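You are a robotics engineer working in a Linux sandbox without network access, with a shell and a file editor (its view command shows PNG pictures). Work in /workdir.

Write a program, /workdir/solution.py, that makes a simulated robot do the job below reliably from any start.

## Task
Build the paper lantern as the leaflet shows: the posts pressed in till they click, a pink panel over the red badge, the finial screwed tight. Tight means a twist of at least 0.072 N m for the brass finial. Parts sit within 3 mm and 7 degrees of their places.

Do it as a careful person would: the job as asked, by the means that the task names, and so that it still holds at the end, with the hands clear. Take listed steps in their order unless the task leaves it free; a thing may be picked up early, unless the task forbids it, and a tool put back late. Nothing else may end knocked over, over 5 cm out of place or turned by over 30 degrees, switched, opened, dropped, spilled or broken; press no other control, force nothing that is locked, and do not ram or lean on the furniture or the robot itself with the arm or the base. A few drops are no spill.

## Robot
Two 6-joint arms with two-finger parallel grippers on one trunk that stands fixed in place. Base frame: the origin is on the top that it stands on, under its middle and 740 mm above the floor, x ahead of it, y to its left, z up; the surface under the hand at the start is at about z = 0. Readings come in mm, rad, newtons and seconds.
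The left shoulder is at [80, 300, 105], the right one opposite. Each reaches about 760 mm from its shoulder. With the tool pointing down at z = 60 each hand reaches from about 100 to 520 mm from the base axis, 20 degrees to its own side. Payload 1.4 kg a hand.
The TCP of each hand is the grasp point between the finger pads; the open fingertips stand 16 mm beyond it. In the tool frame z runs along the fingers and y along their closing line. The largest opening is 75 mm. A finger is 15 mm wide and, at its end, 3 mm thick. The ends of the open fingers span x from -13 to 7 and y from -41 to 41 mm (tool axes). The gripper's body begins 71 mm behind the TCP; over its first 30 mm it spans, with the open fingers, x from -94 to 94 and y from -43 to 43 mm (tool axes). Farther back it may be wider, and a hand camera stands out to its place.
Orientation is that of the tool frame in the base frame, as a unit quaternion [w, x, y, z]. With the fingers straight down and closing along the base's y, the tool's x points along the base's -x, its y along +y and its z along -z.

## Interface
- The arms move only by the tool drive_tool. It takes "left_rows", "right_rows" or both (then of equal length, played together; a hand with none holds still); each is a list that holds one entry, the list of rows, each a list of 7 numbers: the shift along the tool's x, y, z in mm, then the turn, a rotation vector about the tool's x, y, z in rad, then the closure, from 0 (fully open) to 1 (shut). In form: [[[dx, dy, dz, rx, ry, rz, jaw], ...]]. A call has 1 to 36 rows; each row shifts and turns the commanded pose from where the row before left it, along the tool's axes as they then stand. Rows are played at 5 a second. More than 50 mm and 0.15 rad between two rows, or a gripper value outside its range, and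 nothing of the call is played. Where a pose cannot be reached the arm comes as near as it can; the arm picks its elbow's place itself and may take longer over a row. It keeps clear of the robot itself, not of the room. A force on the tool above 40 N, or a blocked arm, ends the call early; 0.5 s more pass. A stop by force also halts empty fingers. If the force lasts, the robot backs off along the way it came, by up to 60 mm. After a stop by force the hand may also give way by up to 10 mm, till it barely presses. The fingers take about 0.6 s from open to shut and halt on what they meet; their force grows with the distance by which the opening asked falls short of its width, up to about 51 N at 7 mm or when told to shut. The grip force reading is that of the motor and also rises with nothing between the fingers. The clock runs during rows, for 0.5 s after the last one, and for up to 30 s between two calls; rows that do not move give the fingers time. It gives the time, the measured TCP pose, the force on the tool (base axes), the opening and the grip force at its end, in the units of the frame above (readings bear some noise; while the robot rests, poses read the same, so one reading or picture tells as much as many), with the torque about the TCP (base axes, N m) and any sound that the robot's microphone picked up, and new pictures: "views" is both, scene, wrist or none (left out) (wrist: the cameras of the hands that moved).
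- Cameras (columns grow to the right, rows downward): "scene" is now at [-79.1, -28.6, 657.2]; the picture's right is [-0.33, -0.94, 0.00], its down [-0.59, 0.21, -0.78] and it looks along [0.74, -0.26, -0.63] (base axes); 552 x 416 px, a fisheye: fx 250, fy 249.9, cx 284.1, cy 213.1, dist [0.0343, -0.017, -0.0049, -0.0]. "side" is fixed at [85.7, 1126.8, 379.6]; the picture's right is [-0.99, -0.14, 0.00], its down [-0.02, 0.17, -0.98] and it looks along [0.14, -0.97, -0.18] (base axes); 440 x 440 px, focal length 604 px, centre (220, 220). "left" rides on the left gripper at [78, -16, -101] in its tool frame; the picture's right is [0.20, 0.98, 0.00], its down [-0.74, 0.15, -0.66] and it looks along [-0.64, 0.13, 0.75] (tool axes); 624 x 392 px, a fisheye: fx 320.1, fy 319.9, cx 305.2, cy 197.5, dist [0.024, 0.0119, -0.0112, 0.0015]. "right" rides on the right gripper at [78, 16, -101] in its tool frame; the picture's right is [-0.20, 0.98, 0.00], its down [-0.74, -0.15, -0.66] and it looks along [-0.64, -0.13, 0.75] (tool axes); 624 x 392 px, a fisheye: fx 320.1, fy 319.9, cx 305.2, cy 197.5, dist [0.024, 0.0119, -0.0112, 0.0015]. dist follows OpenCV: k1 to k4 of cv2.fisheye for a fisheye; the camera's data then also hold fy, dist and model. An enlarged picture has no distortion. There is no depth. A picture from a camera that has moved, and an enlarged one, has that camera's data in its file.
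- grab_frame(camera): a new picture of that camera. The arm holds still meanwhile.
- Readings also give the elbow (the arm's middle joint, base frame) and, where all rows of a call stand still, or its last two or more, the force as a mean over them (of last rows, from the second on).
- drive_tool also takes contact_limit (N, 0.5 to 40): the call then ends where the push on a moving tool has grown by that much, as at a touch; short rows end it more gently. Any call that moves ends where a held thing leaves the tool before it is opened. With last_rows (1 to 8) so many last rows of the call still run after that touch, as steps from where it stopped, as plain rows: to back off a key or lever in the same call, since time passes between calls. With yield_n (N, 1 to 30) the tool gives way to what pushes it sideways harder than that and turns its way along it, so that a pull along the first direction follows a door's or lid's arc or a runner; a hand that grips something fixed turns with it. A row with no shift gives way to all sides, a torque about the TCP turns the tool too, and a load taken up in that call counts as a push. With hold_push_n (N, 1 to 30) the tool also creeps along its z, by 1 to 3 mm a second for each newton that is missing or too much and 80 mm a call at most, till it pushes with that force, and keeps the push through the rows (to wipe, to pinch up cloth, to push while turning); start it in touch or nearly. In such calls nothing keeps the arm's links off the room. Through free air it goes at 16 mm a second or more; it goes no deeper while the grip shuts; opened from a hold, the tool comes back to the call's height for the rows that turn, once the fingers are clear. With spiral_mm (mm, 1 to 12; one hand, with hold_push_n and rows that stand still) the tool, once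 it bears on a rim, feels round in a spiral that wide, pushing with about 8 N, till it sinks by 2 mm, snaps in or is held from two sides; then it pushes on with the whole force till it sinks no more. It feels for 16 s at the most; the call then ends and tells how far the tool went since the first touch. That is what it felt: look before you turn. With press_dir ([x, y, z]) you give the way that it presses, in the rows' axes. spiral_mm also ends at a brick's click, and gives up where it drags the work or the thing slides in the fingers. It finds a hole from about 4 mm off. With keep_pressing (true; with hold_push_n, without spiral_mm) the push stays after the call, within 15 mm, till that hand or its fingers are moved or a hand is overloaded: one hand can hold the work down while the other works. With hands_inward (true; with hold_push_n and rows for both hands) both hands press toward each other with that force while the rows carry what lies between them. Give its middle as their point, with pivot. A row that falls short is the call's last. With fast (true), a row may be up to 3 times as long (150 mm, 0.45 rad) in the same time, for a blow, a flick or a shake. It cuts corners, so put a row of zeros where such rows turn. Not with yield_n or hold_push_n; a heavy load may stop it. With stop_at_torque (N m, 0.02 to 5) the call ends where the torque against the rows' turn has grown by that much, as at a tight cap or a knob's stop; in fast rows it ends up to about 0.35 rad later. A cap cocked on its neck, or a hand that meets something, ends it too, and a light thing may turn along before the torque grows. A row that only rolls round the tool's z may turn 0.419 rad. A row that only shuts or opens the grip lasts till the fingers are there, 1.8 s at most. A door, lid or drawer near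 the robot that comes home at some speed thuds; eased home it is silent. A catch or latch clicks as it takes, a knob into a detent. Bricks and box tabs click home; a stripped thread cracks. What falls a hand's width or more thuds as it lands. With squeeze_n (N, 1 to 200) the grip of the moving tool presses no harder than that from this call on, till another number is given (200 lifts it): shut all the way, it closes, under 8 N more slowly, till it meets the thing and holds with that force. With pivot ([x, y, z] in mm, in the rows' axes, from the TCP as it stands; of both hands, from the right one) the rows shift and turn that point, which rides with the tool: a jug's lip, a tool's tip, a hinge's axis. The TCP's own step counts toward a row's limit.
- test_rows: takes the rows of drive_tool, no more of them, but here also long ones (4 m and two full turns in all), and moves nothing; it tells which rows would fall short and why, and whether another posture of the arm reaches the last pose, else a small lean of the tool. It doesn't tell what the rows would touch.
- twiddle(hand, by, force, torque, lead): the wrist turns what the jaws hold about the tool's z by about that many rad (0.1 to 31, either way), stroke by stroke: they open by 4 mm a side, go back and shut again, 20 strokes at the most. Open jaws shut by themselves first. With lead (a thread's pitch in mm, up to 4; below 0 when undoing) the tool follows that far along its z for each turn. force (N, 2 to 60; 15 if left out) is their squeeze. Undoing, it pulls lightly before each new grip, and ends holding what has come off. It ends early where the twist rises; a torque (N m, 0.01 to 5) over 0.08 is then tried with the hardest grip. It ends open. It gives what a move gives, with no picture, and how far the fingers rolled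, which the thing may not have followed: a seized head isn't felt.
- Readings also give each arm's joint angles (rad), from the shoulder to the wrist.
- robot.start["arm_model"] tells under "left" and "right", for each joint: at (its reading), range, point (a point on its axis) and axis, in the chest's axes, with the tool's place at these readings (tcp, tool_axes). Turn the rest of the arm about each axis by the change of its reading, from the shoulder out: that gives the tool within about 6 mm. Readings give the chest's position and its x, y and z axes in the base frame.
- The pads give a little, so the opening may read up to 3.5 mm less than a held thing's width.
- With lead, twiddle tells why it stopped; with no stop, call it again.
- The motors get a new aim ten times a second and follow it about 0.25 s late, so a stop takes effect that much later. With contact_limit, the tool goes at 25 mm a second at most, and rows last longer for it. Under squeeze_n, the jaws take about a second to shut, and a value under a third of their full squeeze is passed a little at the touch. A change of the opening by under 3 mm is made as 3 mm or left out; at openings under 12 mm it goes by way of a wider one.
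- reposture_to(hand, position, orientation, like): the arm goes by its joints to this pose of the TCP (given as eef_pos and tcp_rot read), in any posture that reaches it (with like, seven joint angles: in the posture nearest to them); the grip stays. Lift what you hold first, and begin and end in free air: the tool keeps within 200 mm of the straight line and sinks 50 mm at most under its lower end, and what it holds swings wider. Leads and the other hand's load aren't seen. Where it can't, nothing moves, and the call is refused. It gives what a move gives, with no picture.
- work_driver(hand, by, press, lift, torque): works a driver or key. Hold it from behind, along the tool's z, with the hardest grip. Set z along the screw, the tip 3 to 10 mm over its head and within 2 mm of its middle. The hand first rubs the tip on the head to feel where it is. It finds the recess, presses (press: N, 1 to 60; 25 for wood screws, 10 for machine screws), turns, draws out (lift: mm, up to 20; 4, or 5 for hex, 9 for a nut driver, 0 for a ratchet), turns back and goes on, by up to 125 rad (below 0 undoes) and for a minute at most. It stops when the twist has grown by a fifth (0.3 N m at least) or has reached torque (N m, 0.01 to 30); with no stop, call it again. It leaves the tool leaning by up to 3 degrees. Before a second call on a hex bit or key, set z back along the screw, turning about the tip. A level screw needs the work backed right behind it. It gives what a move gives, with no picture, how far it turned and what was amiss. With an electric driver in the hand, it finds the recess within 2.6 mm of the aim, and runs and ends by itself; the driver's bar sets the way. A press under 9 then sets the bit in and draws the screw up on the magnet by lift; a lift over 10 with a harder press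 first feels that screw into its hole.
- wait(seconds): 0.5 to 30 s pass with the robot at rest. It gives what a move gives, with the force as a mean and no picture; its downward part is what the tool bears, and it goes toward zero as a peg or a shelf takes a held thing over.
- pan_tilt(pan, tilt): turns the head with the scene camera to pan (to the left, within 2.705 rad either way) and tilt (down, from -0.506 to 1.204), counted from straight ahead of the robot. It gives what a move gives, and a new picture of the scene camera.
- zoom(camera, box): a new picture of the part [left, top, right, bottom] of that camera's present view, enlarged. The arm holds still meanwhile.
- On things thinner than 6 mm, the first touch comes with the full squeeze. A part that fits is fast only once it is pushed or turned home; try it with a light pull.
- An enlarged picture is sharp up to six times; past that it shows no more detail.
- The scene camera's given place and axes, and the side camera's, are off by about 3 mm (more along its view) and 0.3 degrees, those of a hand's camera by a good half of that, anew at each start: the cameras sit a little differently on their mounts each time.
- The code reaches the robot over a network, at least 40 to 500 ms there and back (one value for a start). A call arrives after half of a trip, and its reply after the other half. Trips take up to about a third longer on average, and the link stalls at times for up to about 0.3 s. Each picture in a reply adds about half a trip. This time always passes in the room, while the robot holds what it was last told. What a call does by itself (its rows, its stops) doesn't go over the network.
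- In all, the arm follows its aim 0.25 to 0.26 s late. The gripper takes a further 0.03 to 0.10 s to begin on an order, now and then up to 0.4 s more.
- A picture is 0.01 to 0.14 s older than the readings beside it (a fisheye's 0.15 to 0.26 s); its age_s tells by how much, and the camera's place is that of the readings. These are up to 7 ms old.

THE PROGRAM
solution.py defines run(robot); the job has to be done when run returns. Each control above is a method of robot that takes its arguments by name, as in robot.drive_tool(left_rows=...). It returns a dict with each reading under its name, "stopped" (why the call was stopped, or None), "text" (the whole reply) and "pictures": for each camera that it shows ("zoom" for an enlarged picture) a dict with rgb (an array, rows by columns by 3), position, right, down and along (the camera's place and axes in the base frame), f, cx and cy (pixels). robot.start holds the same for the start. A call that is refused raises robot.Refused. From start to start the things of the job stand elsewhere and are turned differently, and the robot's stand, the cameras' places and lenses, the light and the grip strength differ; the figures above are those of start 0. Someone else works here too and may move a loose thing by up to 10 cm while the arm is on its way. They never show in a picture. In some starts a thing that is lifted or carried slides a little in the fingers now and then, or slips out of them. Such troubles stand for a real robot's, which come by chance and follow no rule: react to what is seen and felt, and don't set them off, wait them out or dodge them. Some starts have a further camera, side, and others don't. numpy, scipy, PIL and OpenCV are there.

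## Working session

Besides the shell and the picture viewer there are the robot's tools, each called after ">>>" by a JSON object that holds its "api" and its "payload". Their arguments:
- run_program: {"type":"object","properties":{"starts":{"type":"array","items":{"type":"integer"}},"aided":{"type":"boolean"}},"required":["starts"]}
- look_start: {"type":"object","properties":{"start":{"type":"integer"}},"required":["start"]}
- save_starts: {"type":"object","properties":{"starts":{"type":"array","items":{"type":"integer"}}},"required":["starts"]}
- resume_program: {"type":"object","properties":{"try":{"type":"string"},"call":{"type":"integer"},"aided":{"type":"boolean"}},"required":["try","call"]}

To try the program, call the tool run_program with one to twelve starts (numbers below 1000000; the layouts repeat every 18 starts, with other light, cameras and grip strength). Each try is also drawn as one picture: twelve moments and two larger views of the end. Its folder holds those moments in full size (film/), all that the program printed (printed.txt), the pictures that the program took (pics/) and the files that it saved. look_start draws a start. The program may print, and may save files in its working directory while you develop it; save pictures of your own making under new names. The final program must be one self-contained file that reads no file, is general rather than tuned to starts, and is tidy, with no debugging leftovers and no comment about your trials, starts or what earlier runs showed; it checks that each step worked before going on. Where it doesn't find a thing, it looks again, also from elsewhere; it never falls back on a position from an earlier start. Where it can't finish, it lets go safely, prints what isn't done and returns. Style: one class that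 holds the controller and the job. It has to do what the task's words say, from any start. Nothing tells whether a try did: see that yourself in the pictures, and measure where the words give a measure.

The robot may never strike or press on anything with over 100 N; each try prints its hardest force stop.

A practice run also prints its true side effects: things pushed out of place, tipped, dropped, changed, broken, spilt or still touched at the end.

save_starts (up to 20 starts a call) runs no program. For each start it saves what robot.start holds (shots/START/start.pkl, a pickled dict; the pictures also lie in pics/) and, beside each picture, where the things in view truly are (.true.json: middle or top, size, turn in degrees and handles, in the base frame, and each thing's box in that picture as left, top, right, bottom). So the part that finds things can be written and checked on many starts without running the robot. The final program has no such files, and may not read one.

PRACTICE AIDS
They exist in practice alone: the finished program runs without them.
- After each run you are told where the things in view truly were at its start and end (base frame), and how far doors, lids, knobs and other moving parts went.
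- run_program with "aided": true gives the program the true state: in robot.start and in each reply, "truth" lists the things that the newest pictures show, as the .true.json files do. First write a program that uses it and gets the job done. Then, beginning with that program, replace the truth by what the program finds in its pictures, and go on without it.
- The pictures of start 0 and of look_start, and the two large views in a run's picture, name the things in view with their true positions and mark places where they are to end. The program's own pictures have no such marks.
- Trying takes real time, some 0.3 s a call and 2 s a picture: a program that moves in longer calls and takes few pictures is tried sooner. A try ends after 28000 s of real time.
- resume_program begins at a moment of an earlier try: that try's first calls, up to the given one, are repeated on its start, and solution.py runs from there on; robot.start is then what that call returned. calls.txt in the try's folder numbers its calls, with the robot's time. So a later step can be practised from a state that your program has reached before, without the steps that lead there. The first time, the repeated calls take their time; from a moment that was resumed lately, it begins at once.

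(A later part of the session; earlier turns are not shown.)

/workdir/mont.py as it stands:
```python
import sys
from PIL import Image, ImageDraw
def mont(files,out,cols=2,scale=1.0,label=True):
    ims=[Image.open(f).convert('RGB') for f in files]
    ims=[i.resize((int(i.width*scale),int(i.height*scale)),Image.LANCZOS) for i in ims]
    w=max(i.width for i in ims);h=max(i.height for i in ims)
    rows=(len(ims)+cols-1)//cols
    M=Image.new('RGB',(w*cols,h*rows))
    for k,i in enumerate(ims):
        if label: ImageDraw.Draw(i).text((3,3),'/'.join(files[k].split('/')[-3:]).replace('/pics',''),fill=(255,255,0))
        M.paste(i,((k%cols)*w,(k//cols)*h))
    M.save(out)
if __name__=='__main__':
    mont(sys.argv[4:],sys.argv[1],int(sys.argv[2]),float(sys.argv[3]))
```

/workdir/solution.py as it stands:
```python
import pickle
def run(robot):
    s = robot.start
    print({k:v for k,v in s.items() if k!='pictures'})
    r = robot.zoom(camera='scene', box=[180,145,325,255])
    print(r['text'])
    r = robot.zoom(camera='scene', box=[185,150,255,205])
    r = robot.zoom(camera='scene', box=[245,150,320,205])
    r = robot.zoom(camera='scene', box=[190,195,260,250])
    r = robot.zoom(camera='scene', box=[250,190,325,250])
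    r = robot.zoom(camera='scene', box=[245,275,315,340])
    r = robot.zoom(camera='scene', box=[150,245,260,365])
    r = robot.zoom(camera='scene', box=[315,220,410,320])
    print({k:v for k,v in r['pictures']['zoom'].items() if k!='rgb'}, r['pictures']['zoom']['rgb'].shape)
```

View /workdir/tmp/all0.png

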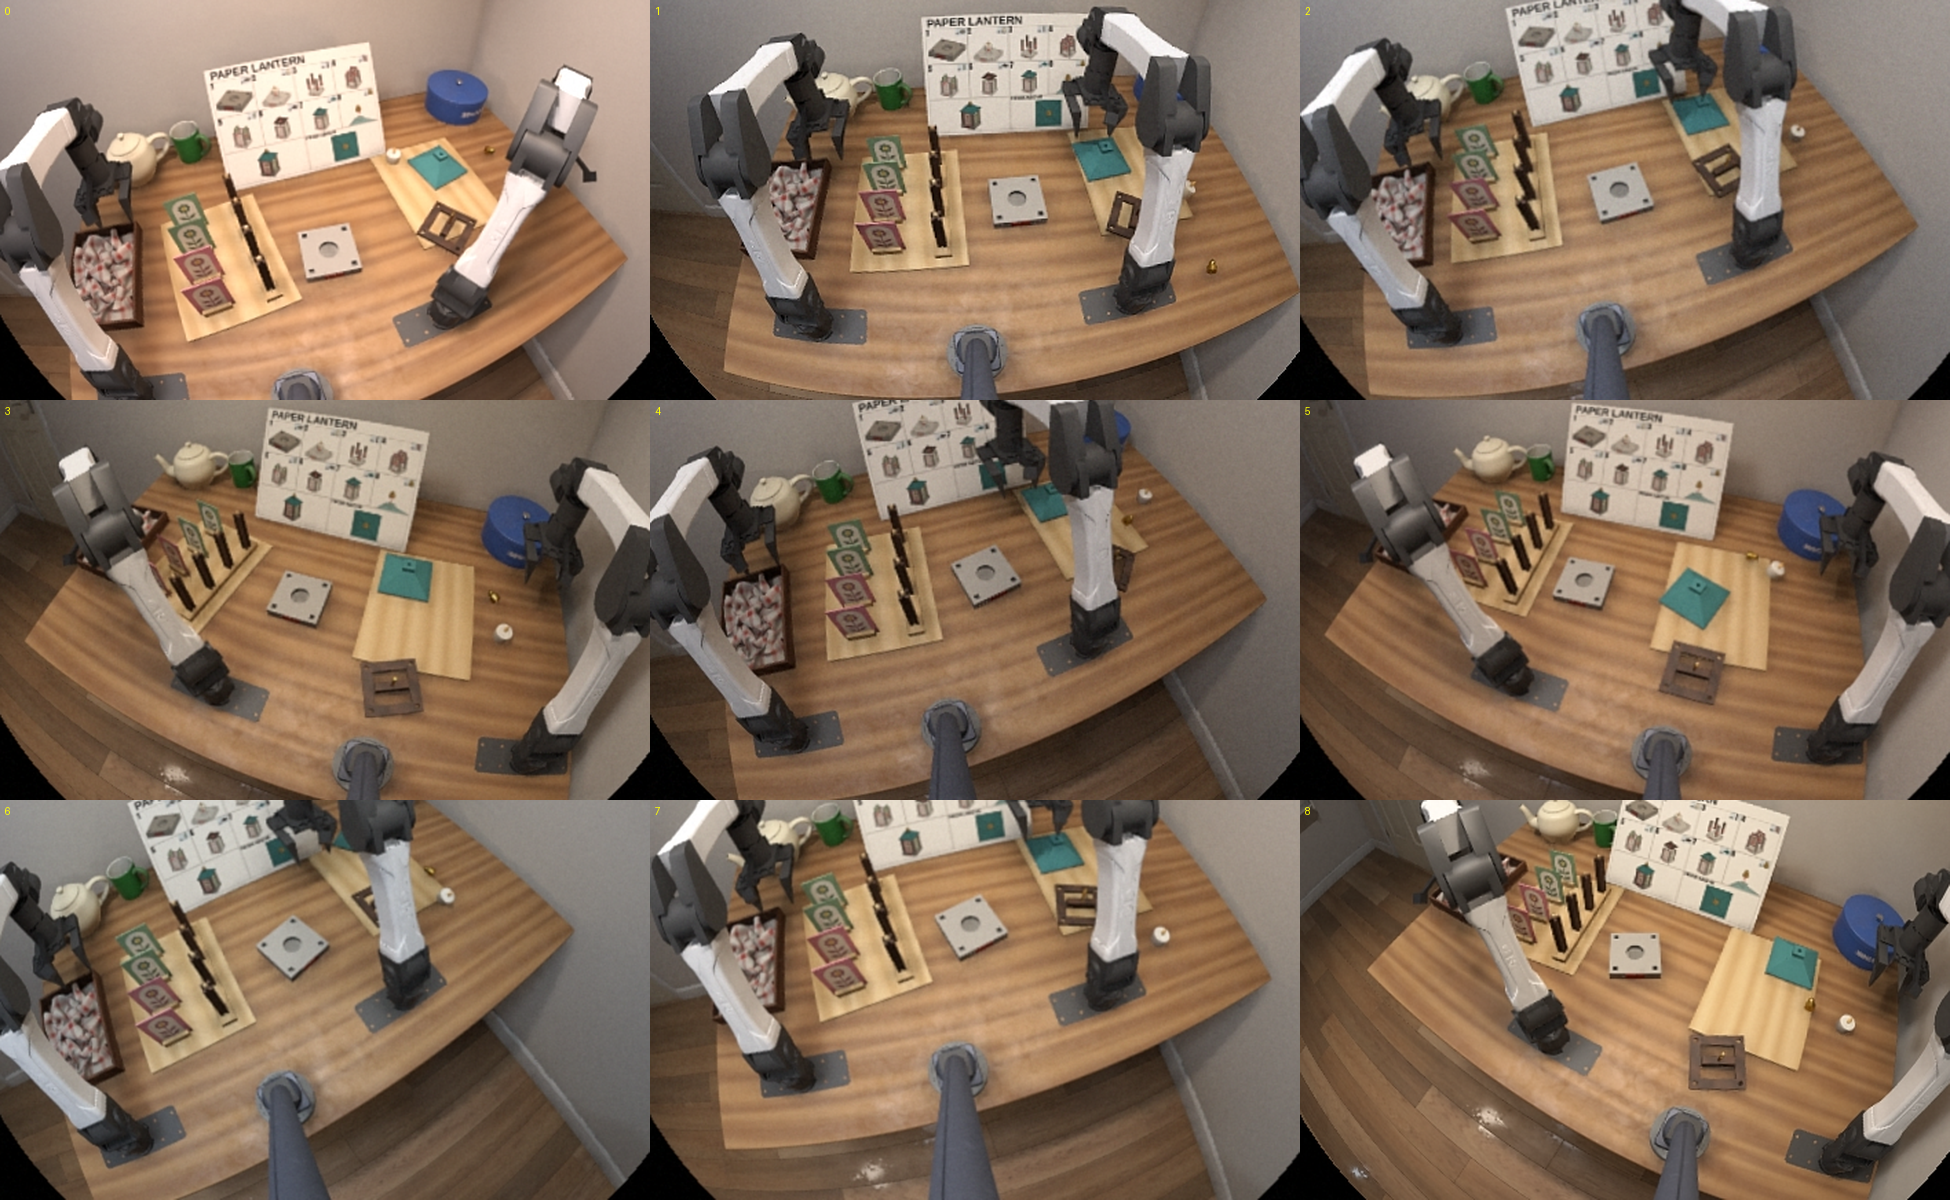

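View /workdir/tmp/all1.png

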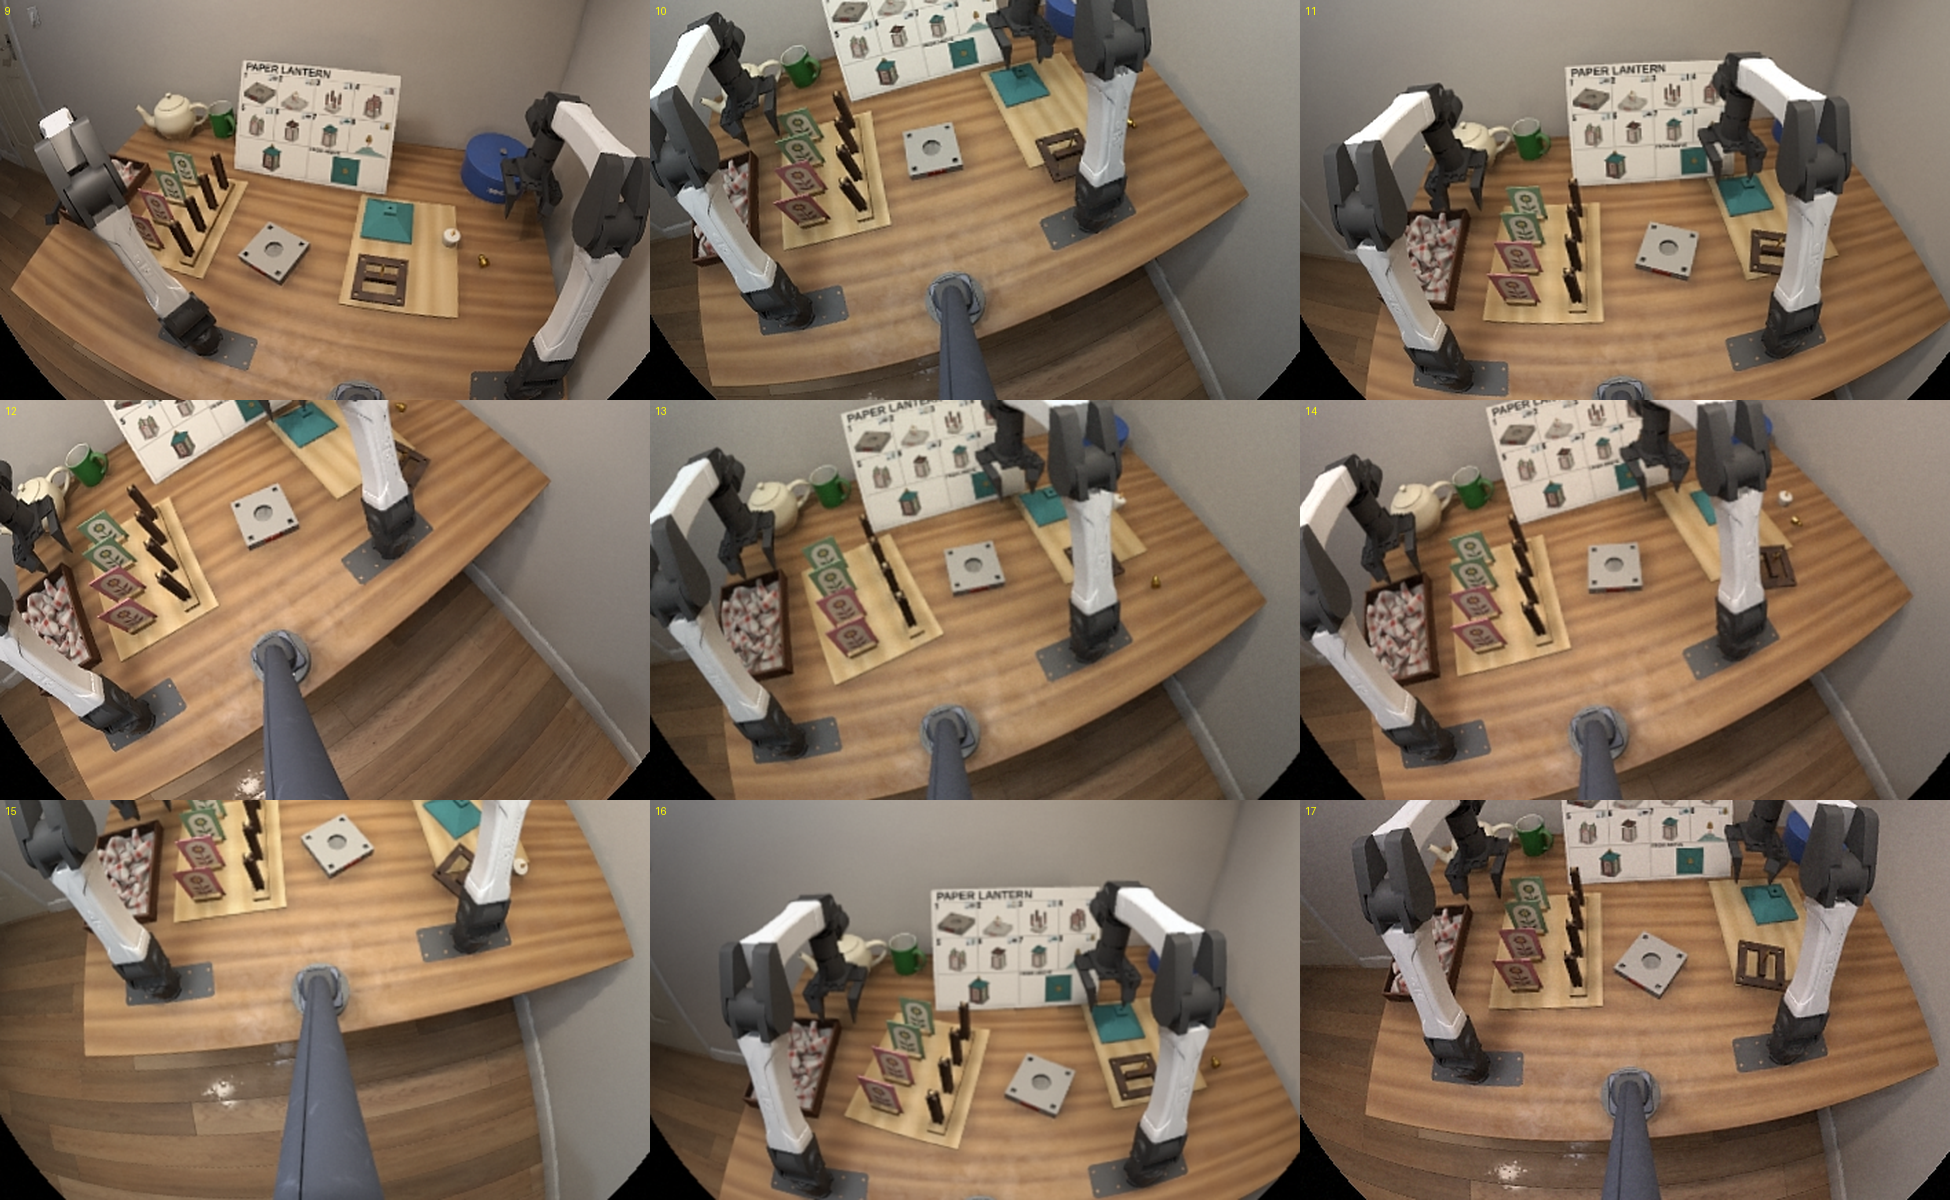

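```bash
cd /workdir; cat > kin.py <<'EOF'
import numpy as np, pickle
from scipy.spatial.transform import Rotation as Rot
from scipy.optimize import least_squares
J=[0,1,3,4,5,6]
class Arm:
    def __init__(s,start,side):
        m=start['arm_model'][side]
        c=np.array(start['chest position'])
        s.at=np.array(m['at'])[J]; s.rng=np.array(m['range'])[J]
        s.pt=np.array(m['point'])[J]+c; s.ax=np.array(m['axis'])[J]; s.ax/=np.linalg.norm(s.ax,axis=1)[:,None]
        s.T0=np.eye(4); s.T0[:3,:3]=Rot.from_matrix(np.array(m['tool_axes']).T).as_matrix(); s.T0[:3,3]=np.array(m['tcp'])+c
    def fk(s,q,full=False):
        T=np.eye(4); P=[];A=[]
        for i in range(6):
            P.append(T[:3,:3]@s.pt[i]+T[:3,3]);A.append(T[:3,:3]@s.ax[i])
            R=Rot.from_rotvec(s.ax[i]*(q[i]-s.at[i])).as_matrix()
            M=np.eye(4);M[:3,:3]=R;M[:3,3]=s.pt[i]-R@s.pt[i]
            T=T@M
        T=T@s.T0
        return (T,np.array(P),np.array(A)) if full else T
    def ik(s,T,q0=None):
        if q0 is None:
            q0=np.array([np.arctan2(T[1,3]-s.pt[0,1],T[0,3]-s.pt[0,0])*s.ax[0,2],0.3,1.4,1.0,1.57,0])
        q=q0.copy()
        for it in range(60):
            F,P,A=s.fk(q,True)
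            e=np.r_[(T[:3,3]-F[:3,3])/200,Rot.from_matrix(T[:3,:3]@F[:3,:3].T).as_rotvec()]
            if np.abs(e).max()<1e-5:break
            Jm=np.r_[np.cross(A,F[:3,3]-P).T/200,A.T]
            d=np.linalg.solve(Jm.T@Jm+1e-4*np.eye(6),Jm.T@e)
            d*=min(1,0.5/np.abs(d).max())
            q=np.clip(q+d,s.rng[:,0],s.rng[:,1])
        return q,np.abs(e).max()
def tool(p,az,tilt,roll=0):
    R=Rot.from_euler('z',az).as_matrix()@Rot.from_euler('y',-tilt).as_matrix()@np.diag([-1,1,-1.])@Rot.from_euler('z',roll).as_matrix()
    T=np.eye(4);T[:3,:3]=R;T[:3,3]=p;return T
if __name__=='__main__':
    st=pickle.load(open('shots/0/start.pkl','rb'))
    a=Arm(st,'left')
    np.set_printoptions(precision=2,suppress=True,linewidth=150)
    for q in ([0,0,0,0,np.pi/2,0],[0,0,np.pi/2,0,np.pi/2,0]):
        T,P,A=a.fk(np.array(q),True);print(T,P,A,sep='\n')
    for s in range(18):
        st=pickle.load(open(f'shots/{s}/start.pkl','rb'))
        for side in ('left','right'):
            b=Arm(st,side);T,P,A=b.fk(np.array([0,0,np.pi/2,0,np.pi/2,0]),True)
            if s<3:print(s,side,T[:3,3],P[3],A[:,:].ravel())
    print('min tilt (deg) by r (cols) and z (rows)')
    rs=list(range(150,701,50));print('    ',*['%7d'%r for r in rs])
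    for z in (20,60,100,130,160,190,220,250,280,310):
        row=[]
        for r in rs:
            ok=[t for t in range(-20,111,2) if a.ik(tool([60+r,300,z],0,np.radians(t)))[1]<1e-3]
            row.append('%3d/%3d'%(min(ok),max(ok)) if ok else '   --  ')
        print('%4d'%z,*row)
EOF
python3 kin.py
```

```text
[[  1.    -0.     0.    63.88]
 [  0.     1.     0.   300.03]
 [ -0.    -0.     1.   854.34]
 [  0.     0.     0.     1.  ]]
[[ 59.9  300.    64.2 ]
 [ 79.9  300.   105.1 ]
 [ 79.9  299.98 369.09]
 [ 19.85 300.02 614.1 ]
 [-19.64 300.   688.09]
 [ 19.88 300.   723.4 ]]
[[ 0.  0. -1.]
 [-0.  1.  0.]
 [-0.  1.  0.]
 [-0.  1. -0.]
 [-1. -0.  0.]
 [-0.  0. -1.]]
[[ -0.    -0.     1.   565.16]
 [ -0.     1.     0.   300.06]
 [ -1.    -0.    -0.   385.12]
 [  0.     0.     0.     1.  ]]
[[ 59.9  300.    64.2 ]
 [ 79.9  300.   105.1 ]
 [ 79.9  299.98 369.09]
 [324.91 300.04 429.14]
 [398.9  300.03 468.63]
 [434.21 300.03 429.12]]
[[ 0.  0. -1.]
 [-0.  1.  0.]
 [-0.  1.  0.]
 [-0.  1. -0.]
 [ 0. -0.  1.]
 [-1. -0.  0.]]
0 left [565.16 300.06 385.12] [324.91 300.04 429.14] [ 0.  0. -1. -0.  1.  0. -0.  1.  0. -0.  1. -0.  0. -0.  1. -1. -0.  0.]
0 right [ 565.18 -300.05  385.07] [ 324.93 -300.01  429.11] [ 0.  0.  1. -0.  1.  0. -0.  1. -0. -0.  1. -0. -0. -0. -1.  1.  0. -0.]
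1 left [565.41 299.97 384.91] [325.13 300.01 428.91] [ 0.  0. -1. -0.  1.  0. -0.  1. -0. -0.  1. -0. -0. -0.  1. -1. -0.  0.]
1 right [ 565.34 -299.97  384.86] [ 325.06 -299.96  428.87] [ 0.  0.  1. -0.  1.  0. -0.  1. -0. -0.  1. -0. -0. -0. -1.  1.  0. -0.]
2 left [565.15 299.86 384.9 ] [324.85 299.94 429.02] [ 0.  0. -1. -0.  1.  0. -0.  1.  0. -0.  1. -0.  0. -0.  1. -1.  0.  0.]
2 right [ 565.13 -300.16  385.07] [ 324.8  -300.07  429.09] [ 0.  0.  1.  0.  1.  0.  0.  1.  0.  0.  1. -0. -0. -0. -1.  1.  0. -0.]
min tilt (deg) by r (cols) and z (rows)
         150     200     250     300     350     400     450     500     550     600     650     700
  20 -20/ 50 -20/ 56 -20/ 60 -20/ 68 -20/ 78 -12/ 82  -2/ 86   8/ 90  20/ 94  32/100  44/108  56/110
  60 -20/ 54 -20/ 66 -20/ 68 -20/ 74 -14/ 86  -6/ 88   2/ 90  12/ 94  24/ 98  34/104  46/110  58/110
 100 -20/ 60 -20/ 70 -20/ 78 -14/ 82  -8/ 92   0/ 94   6/ 96  16/ 98  28/102  38/106  50/110  62/110
 130 -16/ 64 -14/ 74 -12/ 86  -8/ 88  -2/ 98   4/ 98  12/100  20/102  30/106  42/110  52/110  64/110
 160  -4/ 68  -6/ 78  -4/ 92   0/ 94   4/102   8/102  16/104  24/106  34/108  44/110  54/110  66/110
 190   8/ 74   4/ 84   4/100   6/102  10/108  14/106  20/108  28/110  38/110  48/110  58/110  70/110
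 220  18/ 80  12/ 90  12/106  12/108  14/110  20/110  26/110  34/110  42/110  52/110  62/110  74/110
 250  26/ 84  20/ 96  18/110  18/110  20/110  24/110  30/110  38/110  48/110  56/110  66/110  78/110
 280  34/ 92  28/102  26/110  26/110  26/110  30/110  36/110  44/110  52/110  60/110  70/110  82/110
 310  40/ 98  36/110  32/110  32/110  32/110  36/110  42/110  50/110  58/110  66/110  76/110  88/110
```

```bash
cd /workdir; cat > lib0.py <<'EOF'
import numpy as np, pickle, time, os
from scipy.spatial.transform import Rotation as Rot
np.set_printoptions(precision=2,suppress=True,linewidth=170)
J=[0,1,3,4,5,6]
def pose_of(r,side):
    T=np.eye(4);w,x,y,z=r[side+'_tcp_rot'];T[:3,:3]=Rot.from_quat([x,y,z,w]).as_matrix();T[:3,3]=r[side+'_eef_pos'];return T
def tool(p,az,tilt,roll=0):
    R=Rot.from_euler('z',az,degrees=True).as_matrix()@Rot.from_euler('y',-tilt,degrees=True).as_matrix()@np.diag([-1,1,-1.])@Rot.from_euler('z',roll,degrees=True).as_matrix()
    T=np.eye(4);T[:3,:3]=R;T[:3,3]=p;return T
def rows_between(A,B,jaw,step=25,ang=0.1):
    d=B[:3,3]-A[:3,3];w=Rot.from_matrix(A[:3,:3].T@B[:3,:3]).as_rotvec()
    n=int(max(1,np.ceil(np.linalg.norm(d)/step),np.ceil(np.linalg.norm(w)/ang)))
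    rows=[];R=A[:3,:3]
    for i in range(n):
        rows.append([*map(float,R.T@d/n),*map(float,w/n),jaw]);R=R@Rot.from_rotvec(w/n).as_matrix()
    return rows
class H:
    def __init__(s,robot,side):
        s.r=robot;s.side=side;s.cmd=pose_of(robot.start,side);s.jaw=0.;s.last=robot.start
    def go(s,T,tag='',step=25,ang=0.1,hold=0,**k):
        rows=rows_between(s.cmd,T,s.jaw,step,ang)+[[0,0,0,0,0,0,s.jaw]]*hold
        for i in range(0,len(rows),36):
            r=s.r.drive_tool(**{s.side+'_rows':[rows[i:i+36]]},**k)
        s.cmd=T.copy();s.last=r;s.rep(tag);return r
    def rep(s,tag):
        r=s.last;M=pose_of(r,s.side)
        print(tag,'t',r['clock'],'pos',M[:3,3],'err',M[:3,3]-s.cmd[:3,3],np.degrees(Rot.from_matrix(M[:3,:3]@s.cmd[:3,:3].T).as_rotvec()),'F',r[s.side+'_contact_force'],'q',r[s.side+'_joint angles'],'w',r[s.side+'_width'],r['stopped'])
    def by(s,d,tag='',**k):
        T=s.cmd.copy();T[:3,3]+=d;return s.go(T,tag,**k)
EOF
cat lib0.py > solution.py; cat >> solution.py <<'EOF'
def run(robot):
    print(os.getcwd(), os.listdir('.'), os.cpu_count())
    L=H(robot,'left');R=H(robot,'right')
    t=time.time()
    for i in range(3): r=L.by([0,0,0],'zero')
    print(r['text'])
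    L.go(tool([380,294,200],0,25),'up')
    for i in range(2): L.by([0,0,0],'zero')
    for ax in range(3):
        for sg in (1,-1):
            for i in range(8):
                d=np.zeros(3);d[ax]=sg*1.0
                L.by(d,f'step {d}')
    print('real',time.time()-t)
    r=robot.wait(seconds=3);print(r['text'])
    R.go(tool([230,-560,180],-40,15),'R up')
    R.go(tool([300,-300,170],0,15),'R mid')
    r=R.go(tool([300,-120,110],35,0),'R base',views='both')
    print(r['text'])
    print('real',time.time()-t)
    r=robot.zoom(camera='right',box=[160,0,460,200]);print(r['text'],r['pictures']['zoom']['rgb'].shape)
    print('real',time.time()-t)
    r=robot.zoom(camera='side',box=[0,60,220,280])
    r=robot.zoom(camera='scene',box=[230,200,370,340])
EOF
```

```text
(no output)
```

>>> {"api": "run_program", "payload": {"starts": [0]}}

```text
start 0: the program ran to its end; ended at 80 s after 61 calls; force stops 0; side effects: none; picture: runs/003_start0/film.png
truly, at the start (base frame, mm): lantern base middle [268.0, -136.0, 13.0], turned -97.0 degrees; lantern panel middle [210.0, 110.0, 63.0], turned -82.0 degrees; lantern panel middle [349.0, 130.0, 63.0], turned -82.0 degrees; lantern panel middle [280.0, 120.0, 63.0], turned -82.0 degrees; lantern panel middle [418.0, 141.0, 63.0], turned -82.0 degrees; battery tea light middle [474.0, -384.0, 32.0], turned -89.0 degrees; top frame middle [232.0, -405.0, 39.0], turned -56.0 degrees; lantern roof middle [407.0, -483.0, 34.0], turned -170.0 degrees; lantern post middle [225.0, -1.0, 77.0], turned -82.0 degrees; lantern post middle [294.0, 9.0, 77.0], turned -82.0 degrees; lantern post middle [363.0, 19.0, 77.0], turned -82.0 degrees; lantern post middle [433.0, 30.0, 77.0], turned -82.0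 degrees; brass finial middle [403.0, -665.0, 12.0], turned -108.0 degrees; tea towel middle [326.0, 367.0, 21.0], its own corners [[207.0, 438.0, 7.0], [207.0, 282.0, 19.0], [443.0, 296.0, 7.0], [443.0, 437.0, 7.0]], 32% lying open; linen tray middle [325.0, 365.0, 20.0], turned -90.0 degrees; teapot lid middle [646.0, 297.0, 129.0], turned -70.0 degrees
truly, at the end (base frame, mm): lantern base middle [268.0, -136.0, 13.0], turned -97.0 degrees; lantern panel middle [210.0, 110.0, 63.0], turned -82.0 degrees; lantern panel middle [349.0, 130.0, 63.0], turned -82.0 degrees; lantern panel middle [280.0, 120.0, 63.0], turned -82.0 degrees; lantern panel middle [418.0, 141.0, 63.0], turned -82.0 degrees; battery tea light middle [474.0, -384.0, 32.0], turned -89.0 degrees; top frame middle [232.0, -405.0, 39.0], turned -56.0 degrees; lantern roof middle [407.0, -483.0, 34.0], turned -170.0 degrees; lantern post middle [225.0, -1.0, 77.0], turned -82.0 degrees; lantern post middle [294.0, 9.0, 77.0], turned -82.0 degrees; lantern post middle [363.0, 19.0, 77.0], turned -82.0 degrees; lantern post middle [433.0, 30.0, 77.0], turned -82.0 degrees; brass finial middle [403.0, -665.0, 12.0], turned -108.0 degrees; tea towel middle [326.0, 367.0, 21.0], its own corners [[207.0, 438.0, 7.0], [207.0, 282.0, 19.0], [443.0, 296.0, 7.0], [443.0, 437.0, 7.0]], 32% lying open; linen tray middle [325.0, 365.0, 20.0], turned -90.0 degrees; post board middle [318.0, 86.0, 13.0], turned -82.0 degrees
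-0.39] F [2.3, 0.8, 3.4] q [0.019, -0.012, 0.0, 1.546, 1.18, 1.573, 0.014] w 75.0 None
step [ 0.  0. -1.] t 64.4 pos [378.  293.  198.9] err [-2.  -1.  -1.1] [-0.15  0.76 -0.39] F [5.0, 0.4, 4.6] q [0.021, -0.014, 0.0, 1.555, 1.176, 1.574, 0.014] w 75.0 None
real 31.15266704559326
clock: 68.5
left_eef_pos: [377.8, 293.0, 198.7]
left_tcp_rot: [0.21, 0.003, 0.978, -0.002]
left_contact_force: [3.7, 0.8, 2.7]
left_mean force: [3.22, 0.6, 2.6]
left_wrist_torque: [0.01, 0.07, -0.06]
left_width: 75.0
left_grasp_force: 0.1
left_joint angles: [0.021, -0.014, 0.0, 1.555, 1.176, 1.573, 0.014]
left_elbow: [77.0, 299.9, 369.2]
right_eef_pos: [189.5, -629.7, 117.4]
right_tcp_rot: [-0.001, 0.002, 1.0, -0.006]
right_contact_force: [-0.5, 0.6, -0.1]
right_mean force: [0.07, 0.0, -0.07]
right_wrist_torque: [0.02, 0.01, 0.0]
right_width: 75.0
right_grasp_force: 0.0
right_joint angles: [-1.084, 0.38, 0.0, 1.401, 1.349, 1.578, -1.077]
right_elbow: [115.1, -404.1, 349.9]
chest position: [-0.1, 0.0, 105.1]
chest axes: [[1.0, 0.0, 0.0], [0.0, 1.0, 0.0], [0.0, 0.0, 1.0]]
head pan, tilt: [-0.339, 0.675]
R up t 71.0 pos [ 228.9 -560.8  179.5] err [-1.1 -0.8 -0.5] [0.36 0.45 0.06] F [2.6, -4.8, 4.2] q [-0.995, 0.106, 0.0, 1.482, 1.312, 1.497, -0.29] w 75.0 None
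R mid t 74.2 pos [ 296.7 -299.8  169.8] err [-3.3  0.2 -0.2] [0.33 0.64 0.16] F [-4.2, -0.8, -2.1] q [-0.002, -0.183, 0.0, 1.799, 1.274, 1.566, -0.003] w 75.0 None
R base t 76.8 pos [ 300.6 -121.8  109.8] err [ 0.6 -1.8 -0.2] [-0.16 -0.65 -0.92] F [-6.2, -5.5, -3.6] q [0.637, 0.265, 0.0, 1.583, 1.286, 1.58, 0.042] w 75.0 None
clock: 76.8
left_eef_pos: [377.6, 292.9, 198.5]
left_tcp_rot: [0.21, 0.003, 0.978, -0.002]
left_contact_force: [2.7, 0.3, 2.1]
left_wrist_torque: [-0.02, 0.11, -0.04]
left_width: 75.0
left_grasp_force: 0.1
left_joint angles: [0.021, -0.014, 0.0, 1.557, 1.176, 1.574, 0.014]
left_elbow: [76.0, 300.1, 369.0]
right_eef_pos: [300.6, -121.8, 109.8]
right_tcp_rot: [0.005, -0.293, 0.956, -0.003]
right_contact_force: [-6.2, -5.5, -3.6]
right_wrist_torque: [0.03, -0.11, -0.02]
right_width: 75.0
right_grasp_force: 0.1
right_joint angles: [0.637, 0.265, 0.0, 1.583, 1.286, 1.58, 0.042]
right_elbow: [132.0, -246.9, 360.1]
right joints allow a turn about the tool's z of: [2.094, -2.094]
chest position: [-0.1, 0.0, 105.1]
chest axes: [[1.0, 0.0, 0.0], [0.0, 1.0, 0.0], [0.0, 0.0, 1.0]]
head pan, tilt: [-0.339, 0.675]
real 37.90442681312561
1.69 times; it has an f, cx and cy of its own (624, 624, 3)
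real 38.86407208442688
```

```bash
cd /workdir; grep -v "^left_\|^right_" runs/003_start0/printed.txt | cut -c1-190 | head -62; head -5 runs/003_start0/calls.txt; ls runs/003_start0/pics; python3 mont.py tmp/a.png 2 1.2 runs/003_start0/pics/0*[1-9]_{right,zoom}.png
```

```text
/workdir/runs/003_start0 ['.link', 'solution.py', 'printed.txt', 'pics'] 2
zero t 0.9 pos [399.1 294.2 115. ] err [ 0.1 -0.3 -0.1] [-0.   -0.   -0.11] F [-0.5, 0.3, 0.8] q [0.01, 0.438, 0.0, 1.33, 1.379, 1.56, 0.012] w 75.0 None
zero t 2.1 pos [399.1 294.2 115. ] err [ 0.1 -0.3 -0.1] [-0.   -0.   -0.11] F [0.7, 0.8, 0.2] q [0.01, 0.438, 0.0, 1.33, 1.379, 1.56, 0.012] w 75.0 None
zero t 3.2 pos [399.1 294.2 115. ] err [ 0.1 -0.3 -0.1] [-0.   -0.   -0.11] F [0.1, 0.0, -0.6] q [0.01, 0.438, 0.0, 1.33, 1.379, 1.56, 0.012] w 75.0 None
clock: 3.2
left joints allow a turn about the tool's z of: [2.094, -2.094]
chest position: [-0.1, 0.0, 105.1]
chest axes: [[1.0, 0.0, 0.0], [0.0, 1.0, 0.0], [0.0, 0.0, 1.0]]
head pan, tilt: [-0.339, 0.675]
up t 5.2 pos [378.6 295.2 199.1] err [-1.4  1.2 -0.9] [-0.34  0.76 -0.07] F [3.6, 0.8, 0.9] q [0.014, -0.01, 0.0, 1.553, 1.176, 1.571, 0.012] w 75.0 None
zero t 6.3 pos [378.6 295.1 199. ] err [-1.4  1.1 -1. ] [-0.34  0.76 -0.07] F [3.6, 1.0, 1.8] q [0.014, -0.01, 0.0, 1.553, 1.176, 1.571, 0.012] w 75.0 None
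zero t 7.5 pos [378.6 295.1 198.9] err [-1.4  1.1 -1.1] [-0.34  0.76 -0.07] F [3.3, 1.2, 2.9] q [0.014, -0.01, 0.0, 1.553, 1.176, 1.571, 0.012] w 75.0 None
step [1. 0. 0.] t 8.7 pos [378.7 294.5 198.6] err [-2.3  0.5 -1.4] [-0.34  0.76 -0.07] F [1.7, 1.8, 1.7] q [0.016, -0.01, 0.0, 1.553, 1.176, 1.571, 0.014] w 75.0 None
step [1. 0. 0.] t 9.9 pos [378.7 293.5 198.7] err [-3.3 -0.5 -1.3] [-0.29  0.87 -0.3 ] F [0.8, 2.8, 0.6] q [0.019, -0.01, 0.0, 1.553, 1.176, 1.573, 0.014] w 75.0 None
step [1. 0. 0.] t 11.1 pos [378.8 293.5 198.8] err [-4.2 -0.5 -1.2] [-0.29  0.87 -0.3 ] F [0.4, 0.5, -1.1] q [0.019, -0.01, 0.0, 1.553, 1.176, 1.571, 0.014] w 75.0 None
step [1. 0. 0.] t 12.2 pos [378.9 293.5 198.7] err [-5.1 -0.5 -1.3] [-0.29  0.87 -0.3 ] F [-2.4, -0.2, -0.8] q [0.017, -0.01, 0.0, 1.553, 1.176, 1.571, 0.012] w 75.0 None
step [1. 0. 0.] t 13.3 pos [379.  293.5 198.8] err [-6.  -0.5 -1.2] [-0.29  0.87 -0.3 ] F [-4.6, -0.1, -3.1] q [0.019, -0.01, 0.0, 1.552, 1.176, 1.571, 0.014] w 75.0 None
step [1. 0. 0.] t 14.5 pos [379.8 293.6 199.3] err [-6.2 -0.4 -0.7] [-0.29  0.65 -0.3 ] F [-2.9, 1.8, -3.9] q [0.019, -0.009, 0.0, 1.548, 1.176, 1.571, 0.014] w 75.0 None
step [1. 0. 0.] t 15.7 pos [379.9 293.5 199.4] err [-7.1 -0.5 -0.6] [-0.29  0.63 -0.3 ] F [-2.7, 1.7, -2.5] q [0.019, -0.007, 0.0, 1.548, 1.176, 1.571, 0.014] w 75.0 None
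step [1. 0. 0.] t 16.8 pos [380.9 293.3 198.9] err [-7.1 -0.7 -1.1] [-0.29  0.65 -0.3 ] F [-3.5, 0.5, -3.1] q [0.019, -0.003, 0.0, 1.545, 1.176, 1.571, 0.014] w 75.0 None
step [-1.  0.  0.] t 18.0 pos [381.1 293.3 199.4] err [-5.9 -0.7 -0.6] [-0.26  0.63 -0.41] F [-3.6, 1.2, -3.4] q [0.019, -0.003, 0.0, 1.545, 1.176, 1.571, 0.014] w 75.0 None
step [-1.  0.  0.] t 19.1 pos [381.2 293.2 199.4] err [-4.8 -0.8 -0.6] [-0.26  0.63 -0.41] F [-3.3, 1.4, -2.7] q [0.019, -0.003, 0.0, 1.545, 1.176, 1.571, 0.014] w 75.0 None
step [-1.  0.  0.] t 20.2 pos [381.3 293.4 199.4] err [-3.7 -0.6 -0.6] [-0.26  0.63 -0.41] F [-1.9, 0.7, -1.6] q [0.019, -0.003, 0.0, 1.545, 1.176, 1.571, 0.014] w 75.0 None
step [-1.  0.  0.] t 21.4 pos [381.2 293.4 199.5] err [-2.8 -0.6 -0.5] [-0.26  0.63 -0.41] F [0.1, 0.3, 1.2] q [0.019, -0.003, 0.0, 1.545, 1.176, 1.571, 0.014] w 75.0 None
step [-1.  0.  0.] t 22.8 pos [381.3 293.3 199.5] err [-1.7 -0.7 -0.5] [-0.26  0.63 -0.41] F [0.4, 1.6, 0.0] q [0.019, -0.003, 0.0, 1.545, 1.176, 1.571, 0.014] w 75.0 None
step [-1.  0.  0.] t 23.9 pos [380.5 293.3 198.5] err [-1.5 -0.7 -1.5] [-0.26  0.65 -0.41] F [4.1, 1.2, 2.5] q [0.019, -0.005, 0.0, 1.548, 1.175, 1.571, 0.014] w 75.0 None
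step [-1.  0.  0.] t 25.1 pos [380.5 293.4 198.5] err [-0.5 -0.6 -1.5] [-0.26  0.65 -0.41] F [2.7, -1.0, 3.0] q [0.019, -0.005, 0.0, 1.548, 1.175, 1.571, 0.014] w 75.0 None
step [-1.  0.  0.] t 26.3 pos [379.4 293.7 197.3] err [-0.6 -0.3 -2.7] [-0.29  0.87 -0.3 ] F [4.1, 0.5, 3.0] q [0.019, -0.009, 0.0, 1.557, 1.173, 1.571, 0.014] w 75.0 None
step [0. 1. 0.] t 27.6 pos [379.4 293.7 197.3] err [-0.6 -1.3 -2.7] [-0.29  0.87 -0.3 ] F [4.8, 0.3, 3.0] q [0.019, -0.009, 0.0, 1.557, 1.173, 1.571, 0.014] w 75.0 None
step [0. 1. 0.] t 28.7 pos [379.  294.2 197.8] err [-1.  -1.8 -2.2] [-0.31  0.76 -0.19] F [3.9, -0.4, 1.4] q [0.016, -0.01, 0.0, 1.557, 1.173, 1.571, 0.014] w 75.0 None
step [0. 1. 0.] t 29.9 pos [379.  294.6 197.6] err [-1.  -2.4 -2.4] [-0.31  0.76 -0.19] F [1.0, -1.4, 0.4] q [0.014, -0.01, 0.0, 1.557, 1.173, 1.571, 0.012] w 75.0 None
step [0. 1. 0.] t 31.1 pos [378.9 295.1 197.7] err [-1.1 -2.9 -2.3] [-0.31  0.76 -0.19] F [4.0, -0.8, 1.4] q [0.014, -0.01, 0.0, 1.557, 1.173, 1.571, 0.012] w 75.0 None
step [0. 1. 0.] t 32.2 pos [379.  295.4 197.8] err [-1.  -3.6 -2.2] [-0.31  0.76 -0.19] F [1.7, -0.8, -0.9] q [0.012, -0.01, 0.0, 1.557, 1.173, 1.571, 0.012] w 75.0 None
step [0. 1. 0.] t 33.3 pos [378.8 297.9 197.9] err [-1.2 -2.1 -2.1] [-0.22  0.76 -0.05] F [1.0, -1.1, 1.5] q [0.005, -0.01, 0.0, 1.557, 1.173, 1.569, 0.007] w 75.0 None
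step [0. 1. 0.] t 34.5 pos [378.8 298.3 197.9] err [-1.2 -2.7 -2.1] [-0.22  0.76 -0.05] F [2.5, -0.9, 1.0] q [0.005, -0.01, 0.0, 1.557, 1.173, 1.571, 0.005] w 75.0 None
step [0. 1. 0.] t 35.7 pos [379.1 300.1 197.8] err [-0.9 -1.9 -2.2] [-0.14  0.76  0.09] F [1.2, -0.7, 0.3] q [0.0, -0.01, 0.0, 1.557, 1.173, 1.571, 0.002] w 75.0 None
step [ 0. -1.  0.] t 36.9 pos [379.1 299.8 197.9] err [-0.9 -1.2 -2.1] [-0.14  0.76  0.09] F [1.2, -0.4, 0.0] q [0.0, -0.01, 0.0, 1.557, 1.173, 1.571, 0.002] w 75.0 None
step [ 0. -1.  0.] t 38.0 pos [378.9 298.7 197.9] err [-1.1 -1.3 -2.1] [-0.09  0.76 -0.14] F [-0.5, -0.2, -2.1] q [0.003, -0.01, 0.0, 1.557, 1.173, 1.571, 0.003] w 75.0 None
step [ 0. -1.  0.] t 39.1 pos [378.9 298.9 197.9] err [-1.1 -0.1 -2.1] [-0.11  0.76 -0.02] F [0.4, -0.1, -0.8] q [0.003, -0.012, 0.0, 1.557, 1.173, 1.571, 0.002] w 75.0 None
step [ 0. -1.  0.] t 40.3 pos [379.  298.4 197.9] err [-1.   0.4 -2.1] [-0.09  0.76 -0.14] F [0.0, 1.1, -0.2] q [0.005, -0.01, 0.0, 1.557, 1.173, 1.571, 0.003] w 75.0 None
step [ 0. -1.  0.] t 41.5 pos [379.  298.3 198. ] err [-1.   1.3 -2. ] [-0.09  0.76 -0.14] F [0.2, 1.3, -0.6] q [0.005, -0.012, 0.0, 1.557, 1.173, 1.571, 0.003] w 75.0 None
step [ 0. -1.  0.] t 42.6 pos [378.9 297.4 197.9] err [-1.1  1.4 -2.1] [-0.06  0.76 -0.25] F [1.0, 1.4, -0.8] q [0.007, -0.012, 0.0, 1.557, 1.173, 1.571, 0.003] w 75.0 None
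step [ 0. -1.  0.] t 43.9 pos [379.  296.3 198.1] err [-1.   1.3 -1.9] [-0.04  0.76 -0.36] F [0.8, 0.6, -0.9] q [0.01, -0.012, 0.0, 1.557, 1.173, 1.573, 0.005] w 75.0 None
step [ 0. -1.  0.] t 45.1 pos [379.1 295.  198.1] err [-0.9  1.  -1.9] [-0.15  0.76 -0.39] F [0.5, 1.2, -0.3] q [0.016, -0.012, 0.0, 1.557, 1.173, 1.573, 0.009] w 75.0 None
step [0. 0. 1.] t 46.3 pos [379.1 295.  198.2] err [-0.9  1.  -2.8] [-0.15  0.76 -0.39] F [-0.8, 1.4, -0.2] q [0.016, -0.012, 0.0, 1.557, 1.173, 1.573, 0.009] w 75.0 None
step [0. 0. 1.] t 47.5 pos [378.9 294.1 198.4] err [-1.1  0.1 -3.6] [-0.15  0.76 -0.39] F [-0.9, 1.4, -2.7] q [0.017, -0.012, 0.0, 1.557, 1.173, 1.573, 0.012] w 75.0 None
step [0. 0. 1.] t 48.7 pos [379.  294.  198.4] err [-1.   0.  -4.6] [-0.15  0.76 -0.39] F [-0.8, 0.6, -2.4] q [0.017, -0.012, 0.0, 1.557, 1.173, 1.573, 0.012] w 75.0 None
step [0. 0. 1.] t 49.9 pos [379.5 293.9 199.3] err [-0.5 -0.1 -4.7] [-0.15  0.51 -0.39] F [-0.6, 1.2, -3.1] q [0.017, -0.012, 0.0, 1.553, 1.173, 1.573, 0.01] w 75.0 None
step [0. 0. 1.] t 51.0 pos [380.3 293.8 201.2] err [ 0.3 -0.2 -3.8] [-0.15  0.18 -0.39] F [-2.1, 0.3, -3.0] q [0.019, -0.012, 0.0, 1.546, 1.175, 1.573, 0.012] w 75.0 None
step [0. 0. 1.] t 52.2 pos [381.  293.2 203. ] err [ 1.  -0.8 -3. ] [-0.26  0.04 -0.41] F [-1.3, 1.3, -3.6] q [0.021, -0.012, 0.0, 1.539, 1.176, 1.573, 0.014] w 75.0 None
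step [0. 0. 1.] t 53.5 pos [380.3 293.2 203.3] err [ 0.3 -0.8 -3.7] [-0.26  0.04 -0.41] F [-1.2, 0.4, -2.9] q [0.021, -0.012, 0.0, 1.539, 1.18, 1.573, 0.014] w 75.0 None
step [0. 0. 1.] t 54.6 pos [380.6 293.  204.8] err [ 0.6 -1.  -3.2] [-0.26 -0.07 -0.41] F [-2.2, 0.5, -3.7] q [0.021, -0.012, 0.0, 1.532, 1.183, 1.573, 0.014] w 75.0 None
step [ 0.  0. -1.] t 56.0 pos [380.6 293.1 204.9] err [ 0.6 -0.9 -2.1] [-0.26 -0.07 -0.41] F [-0.2, 0.6, -0.7] q [0.021, -0.012, 0.0, 1.532, 1.182, 1.573, 0.014] w 75.0 None
step [ 0.  0. -1.] t 57.1 pos [380.6 293.1 205. ] err [ 0.6 -0.9 -1. ] [-0.26 -0.07 -0.41] F [0.3, 0.4, -1.0] q [0.021, -0.012, 0.0, 1.532, 1.182, 1.573, 0.014] w 75.0 None
step [ 0.  0. -1.] t 58.3 pos [380.6 293.2 205. ] err [ 0.6 -0.8  0. ] [-0.26 -0.07 -0.41] F [2.8, 0.4, 1.5] q [0.019, -0.012, 0.0, 1.534, 1.182, 1.573, 0.014] w 75.0 None
step [ 0.  0. -1.] t 59.6 pos [380.6 293.  204.9] err [ 0.6 -1.   0.9] [-0.26 -0.07 -0.41] F [-0.1, 0.0, 0.1] q [0.021, -0.012, 0.0, 1.534, 1.182, 1.573, 0.014] w 75.0 None
step [ 0.  0. -1.] t 60.7 pos [380.6 293.3 204.8] err [ 0.6 -0.7  1.8] [-0.26 -0.07 -0.41] F [2.7, 0.4, 2.9] q [0.019, -0.012, 0.0, 1.534, 1.182, 1.573, 0.014] w 75.0 None
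step [ 0.  0. -1.] t 61.9 pos [379.2 293.3 202.4] err [-0.8 -0.7  0.4] [-0.15  0.4  -0.39] F [2.6, 0.4, 2.2] q [0.021, -0.012, 0.0, 1.543, 1.182, 1.573, 0.014] w 75.0 None
step [ 0.  0. -1.] t 63.2 pos [378.8 293.4 200.8] err [-1.2 -0.6 -0.2] [-0.15  0.51 -0.39] F [2.3, 0.8, 3.4] q [0.019, -0.012, 0.0, 1.546, 1.18, 1.573, 0.014] w 75.0 None
step [ 0.  0. -1.] t 64.4 pos [378.  293.  198.9] err [-2.  -1.  -1.1] [-0.15  0.76 -0.39] F [5.0, 0.4, 4.6] q [0.021, -0.014, 0.0, 1.555, 1.176, 1.574, 0.014] w 75.0 None
real 31.15266704559326
clock: 68.5
1 0.9 s drive_tool
2 2.1 s drive_tool
3 3.2 s drive_tool
4 5.2 s drive_tool
5 6.3 s drive_tool
000_left.json
000_left.png
000_right.json
000_right.png
000_scene.json
000_scene.png
000_side.json
000_side.png
070_right.json
070_right.png
070_scene.json
070_scene.png
071_zoom.json
071_zoom.png
072_zoom.json
072_zoom.png
073_zoom.json
073_zoom.pngTraceback (most recent call last):
  File "/workdir/mont.py", line 14, in <module>
    mont(sys.argv[4:],sys.argv[1],int(sys.argv[2]),float(sys.argv[3]))
    ~~~~^^^^^^^^^^^^^^^^^^^^^^^^^^^^^^^^^^^^^^^^^^^^^^^^^^^^^^^^^^^^^^
  File "/workdir/mont.py", line 4, in mont
    ims=[Image.open(f).convert('RGB') for f in files]
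         ~~~~~~~~~~^^^
    fp = builtins.open(filename, "rb")
FileNotFoundError: [Errno 2] No such file or directory: 'runs/003_start0/pics/0*[1-9]_right.png'
```

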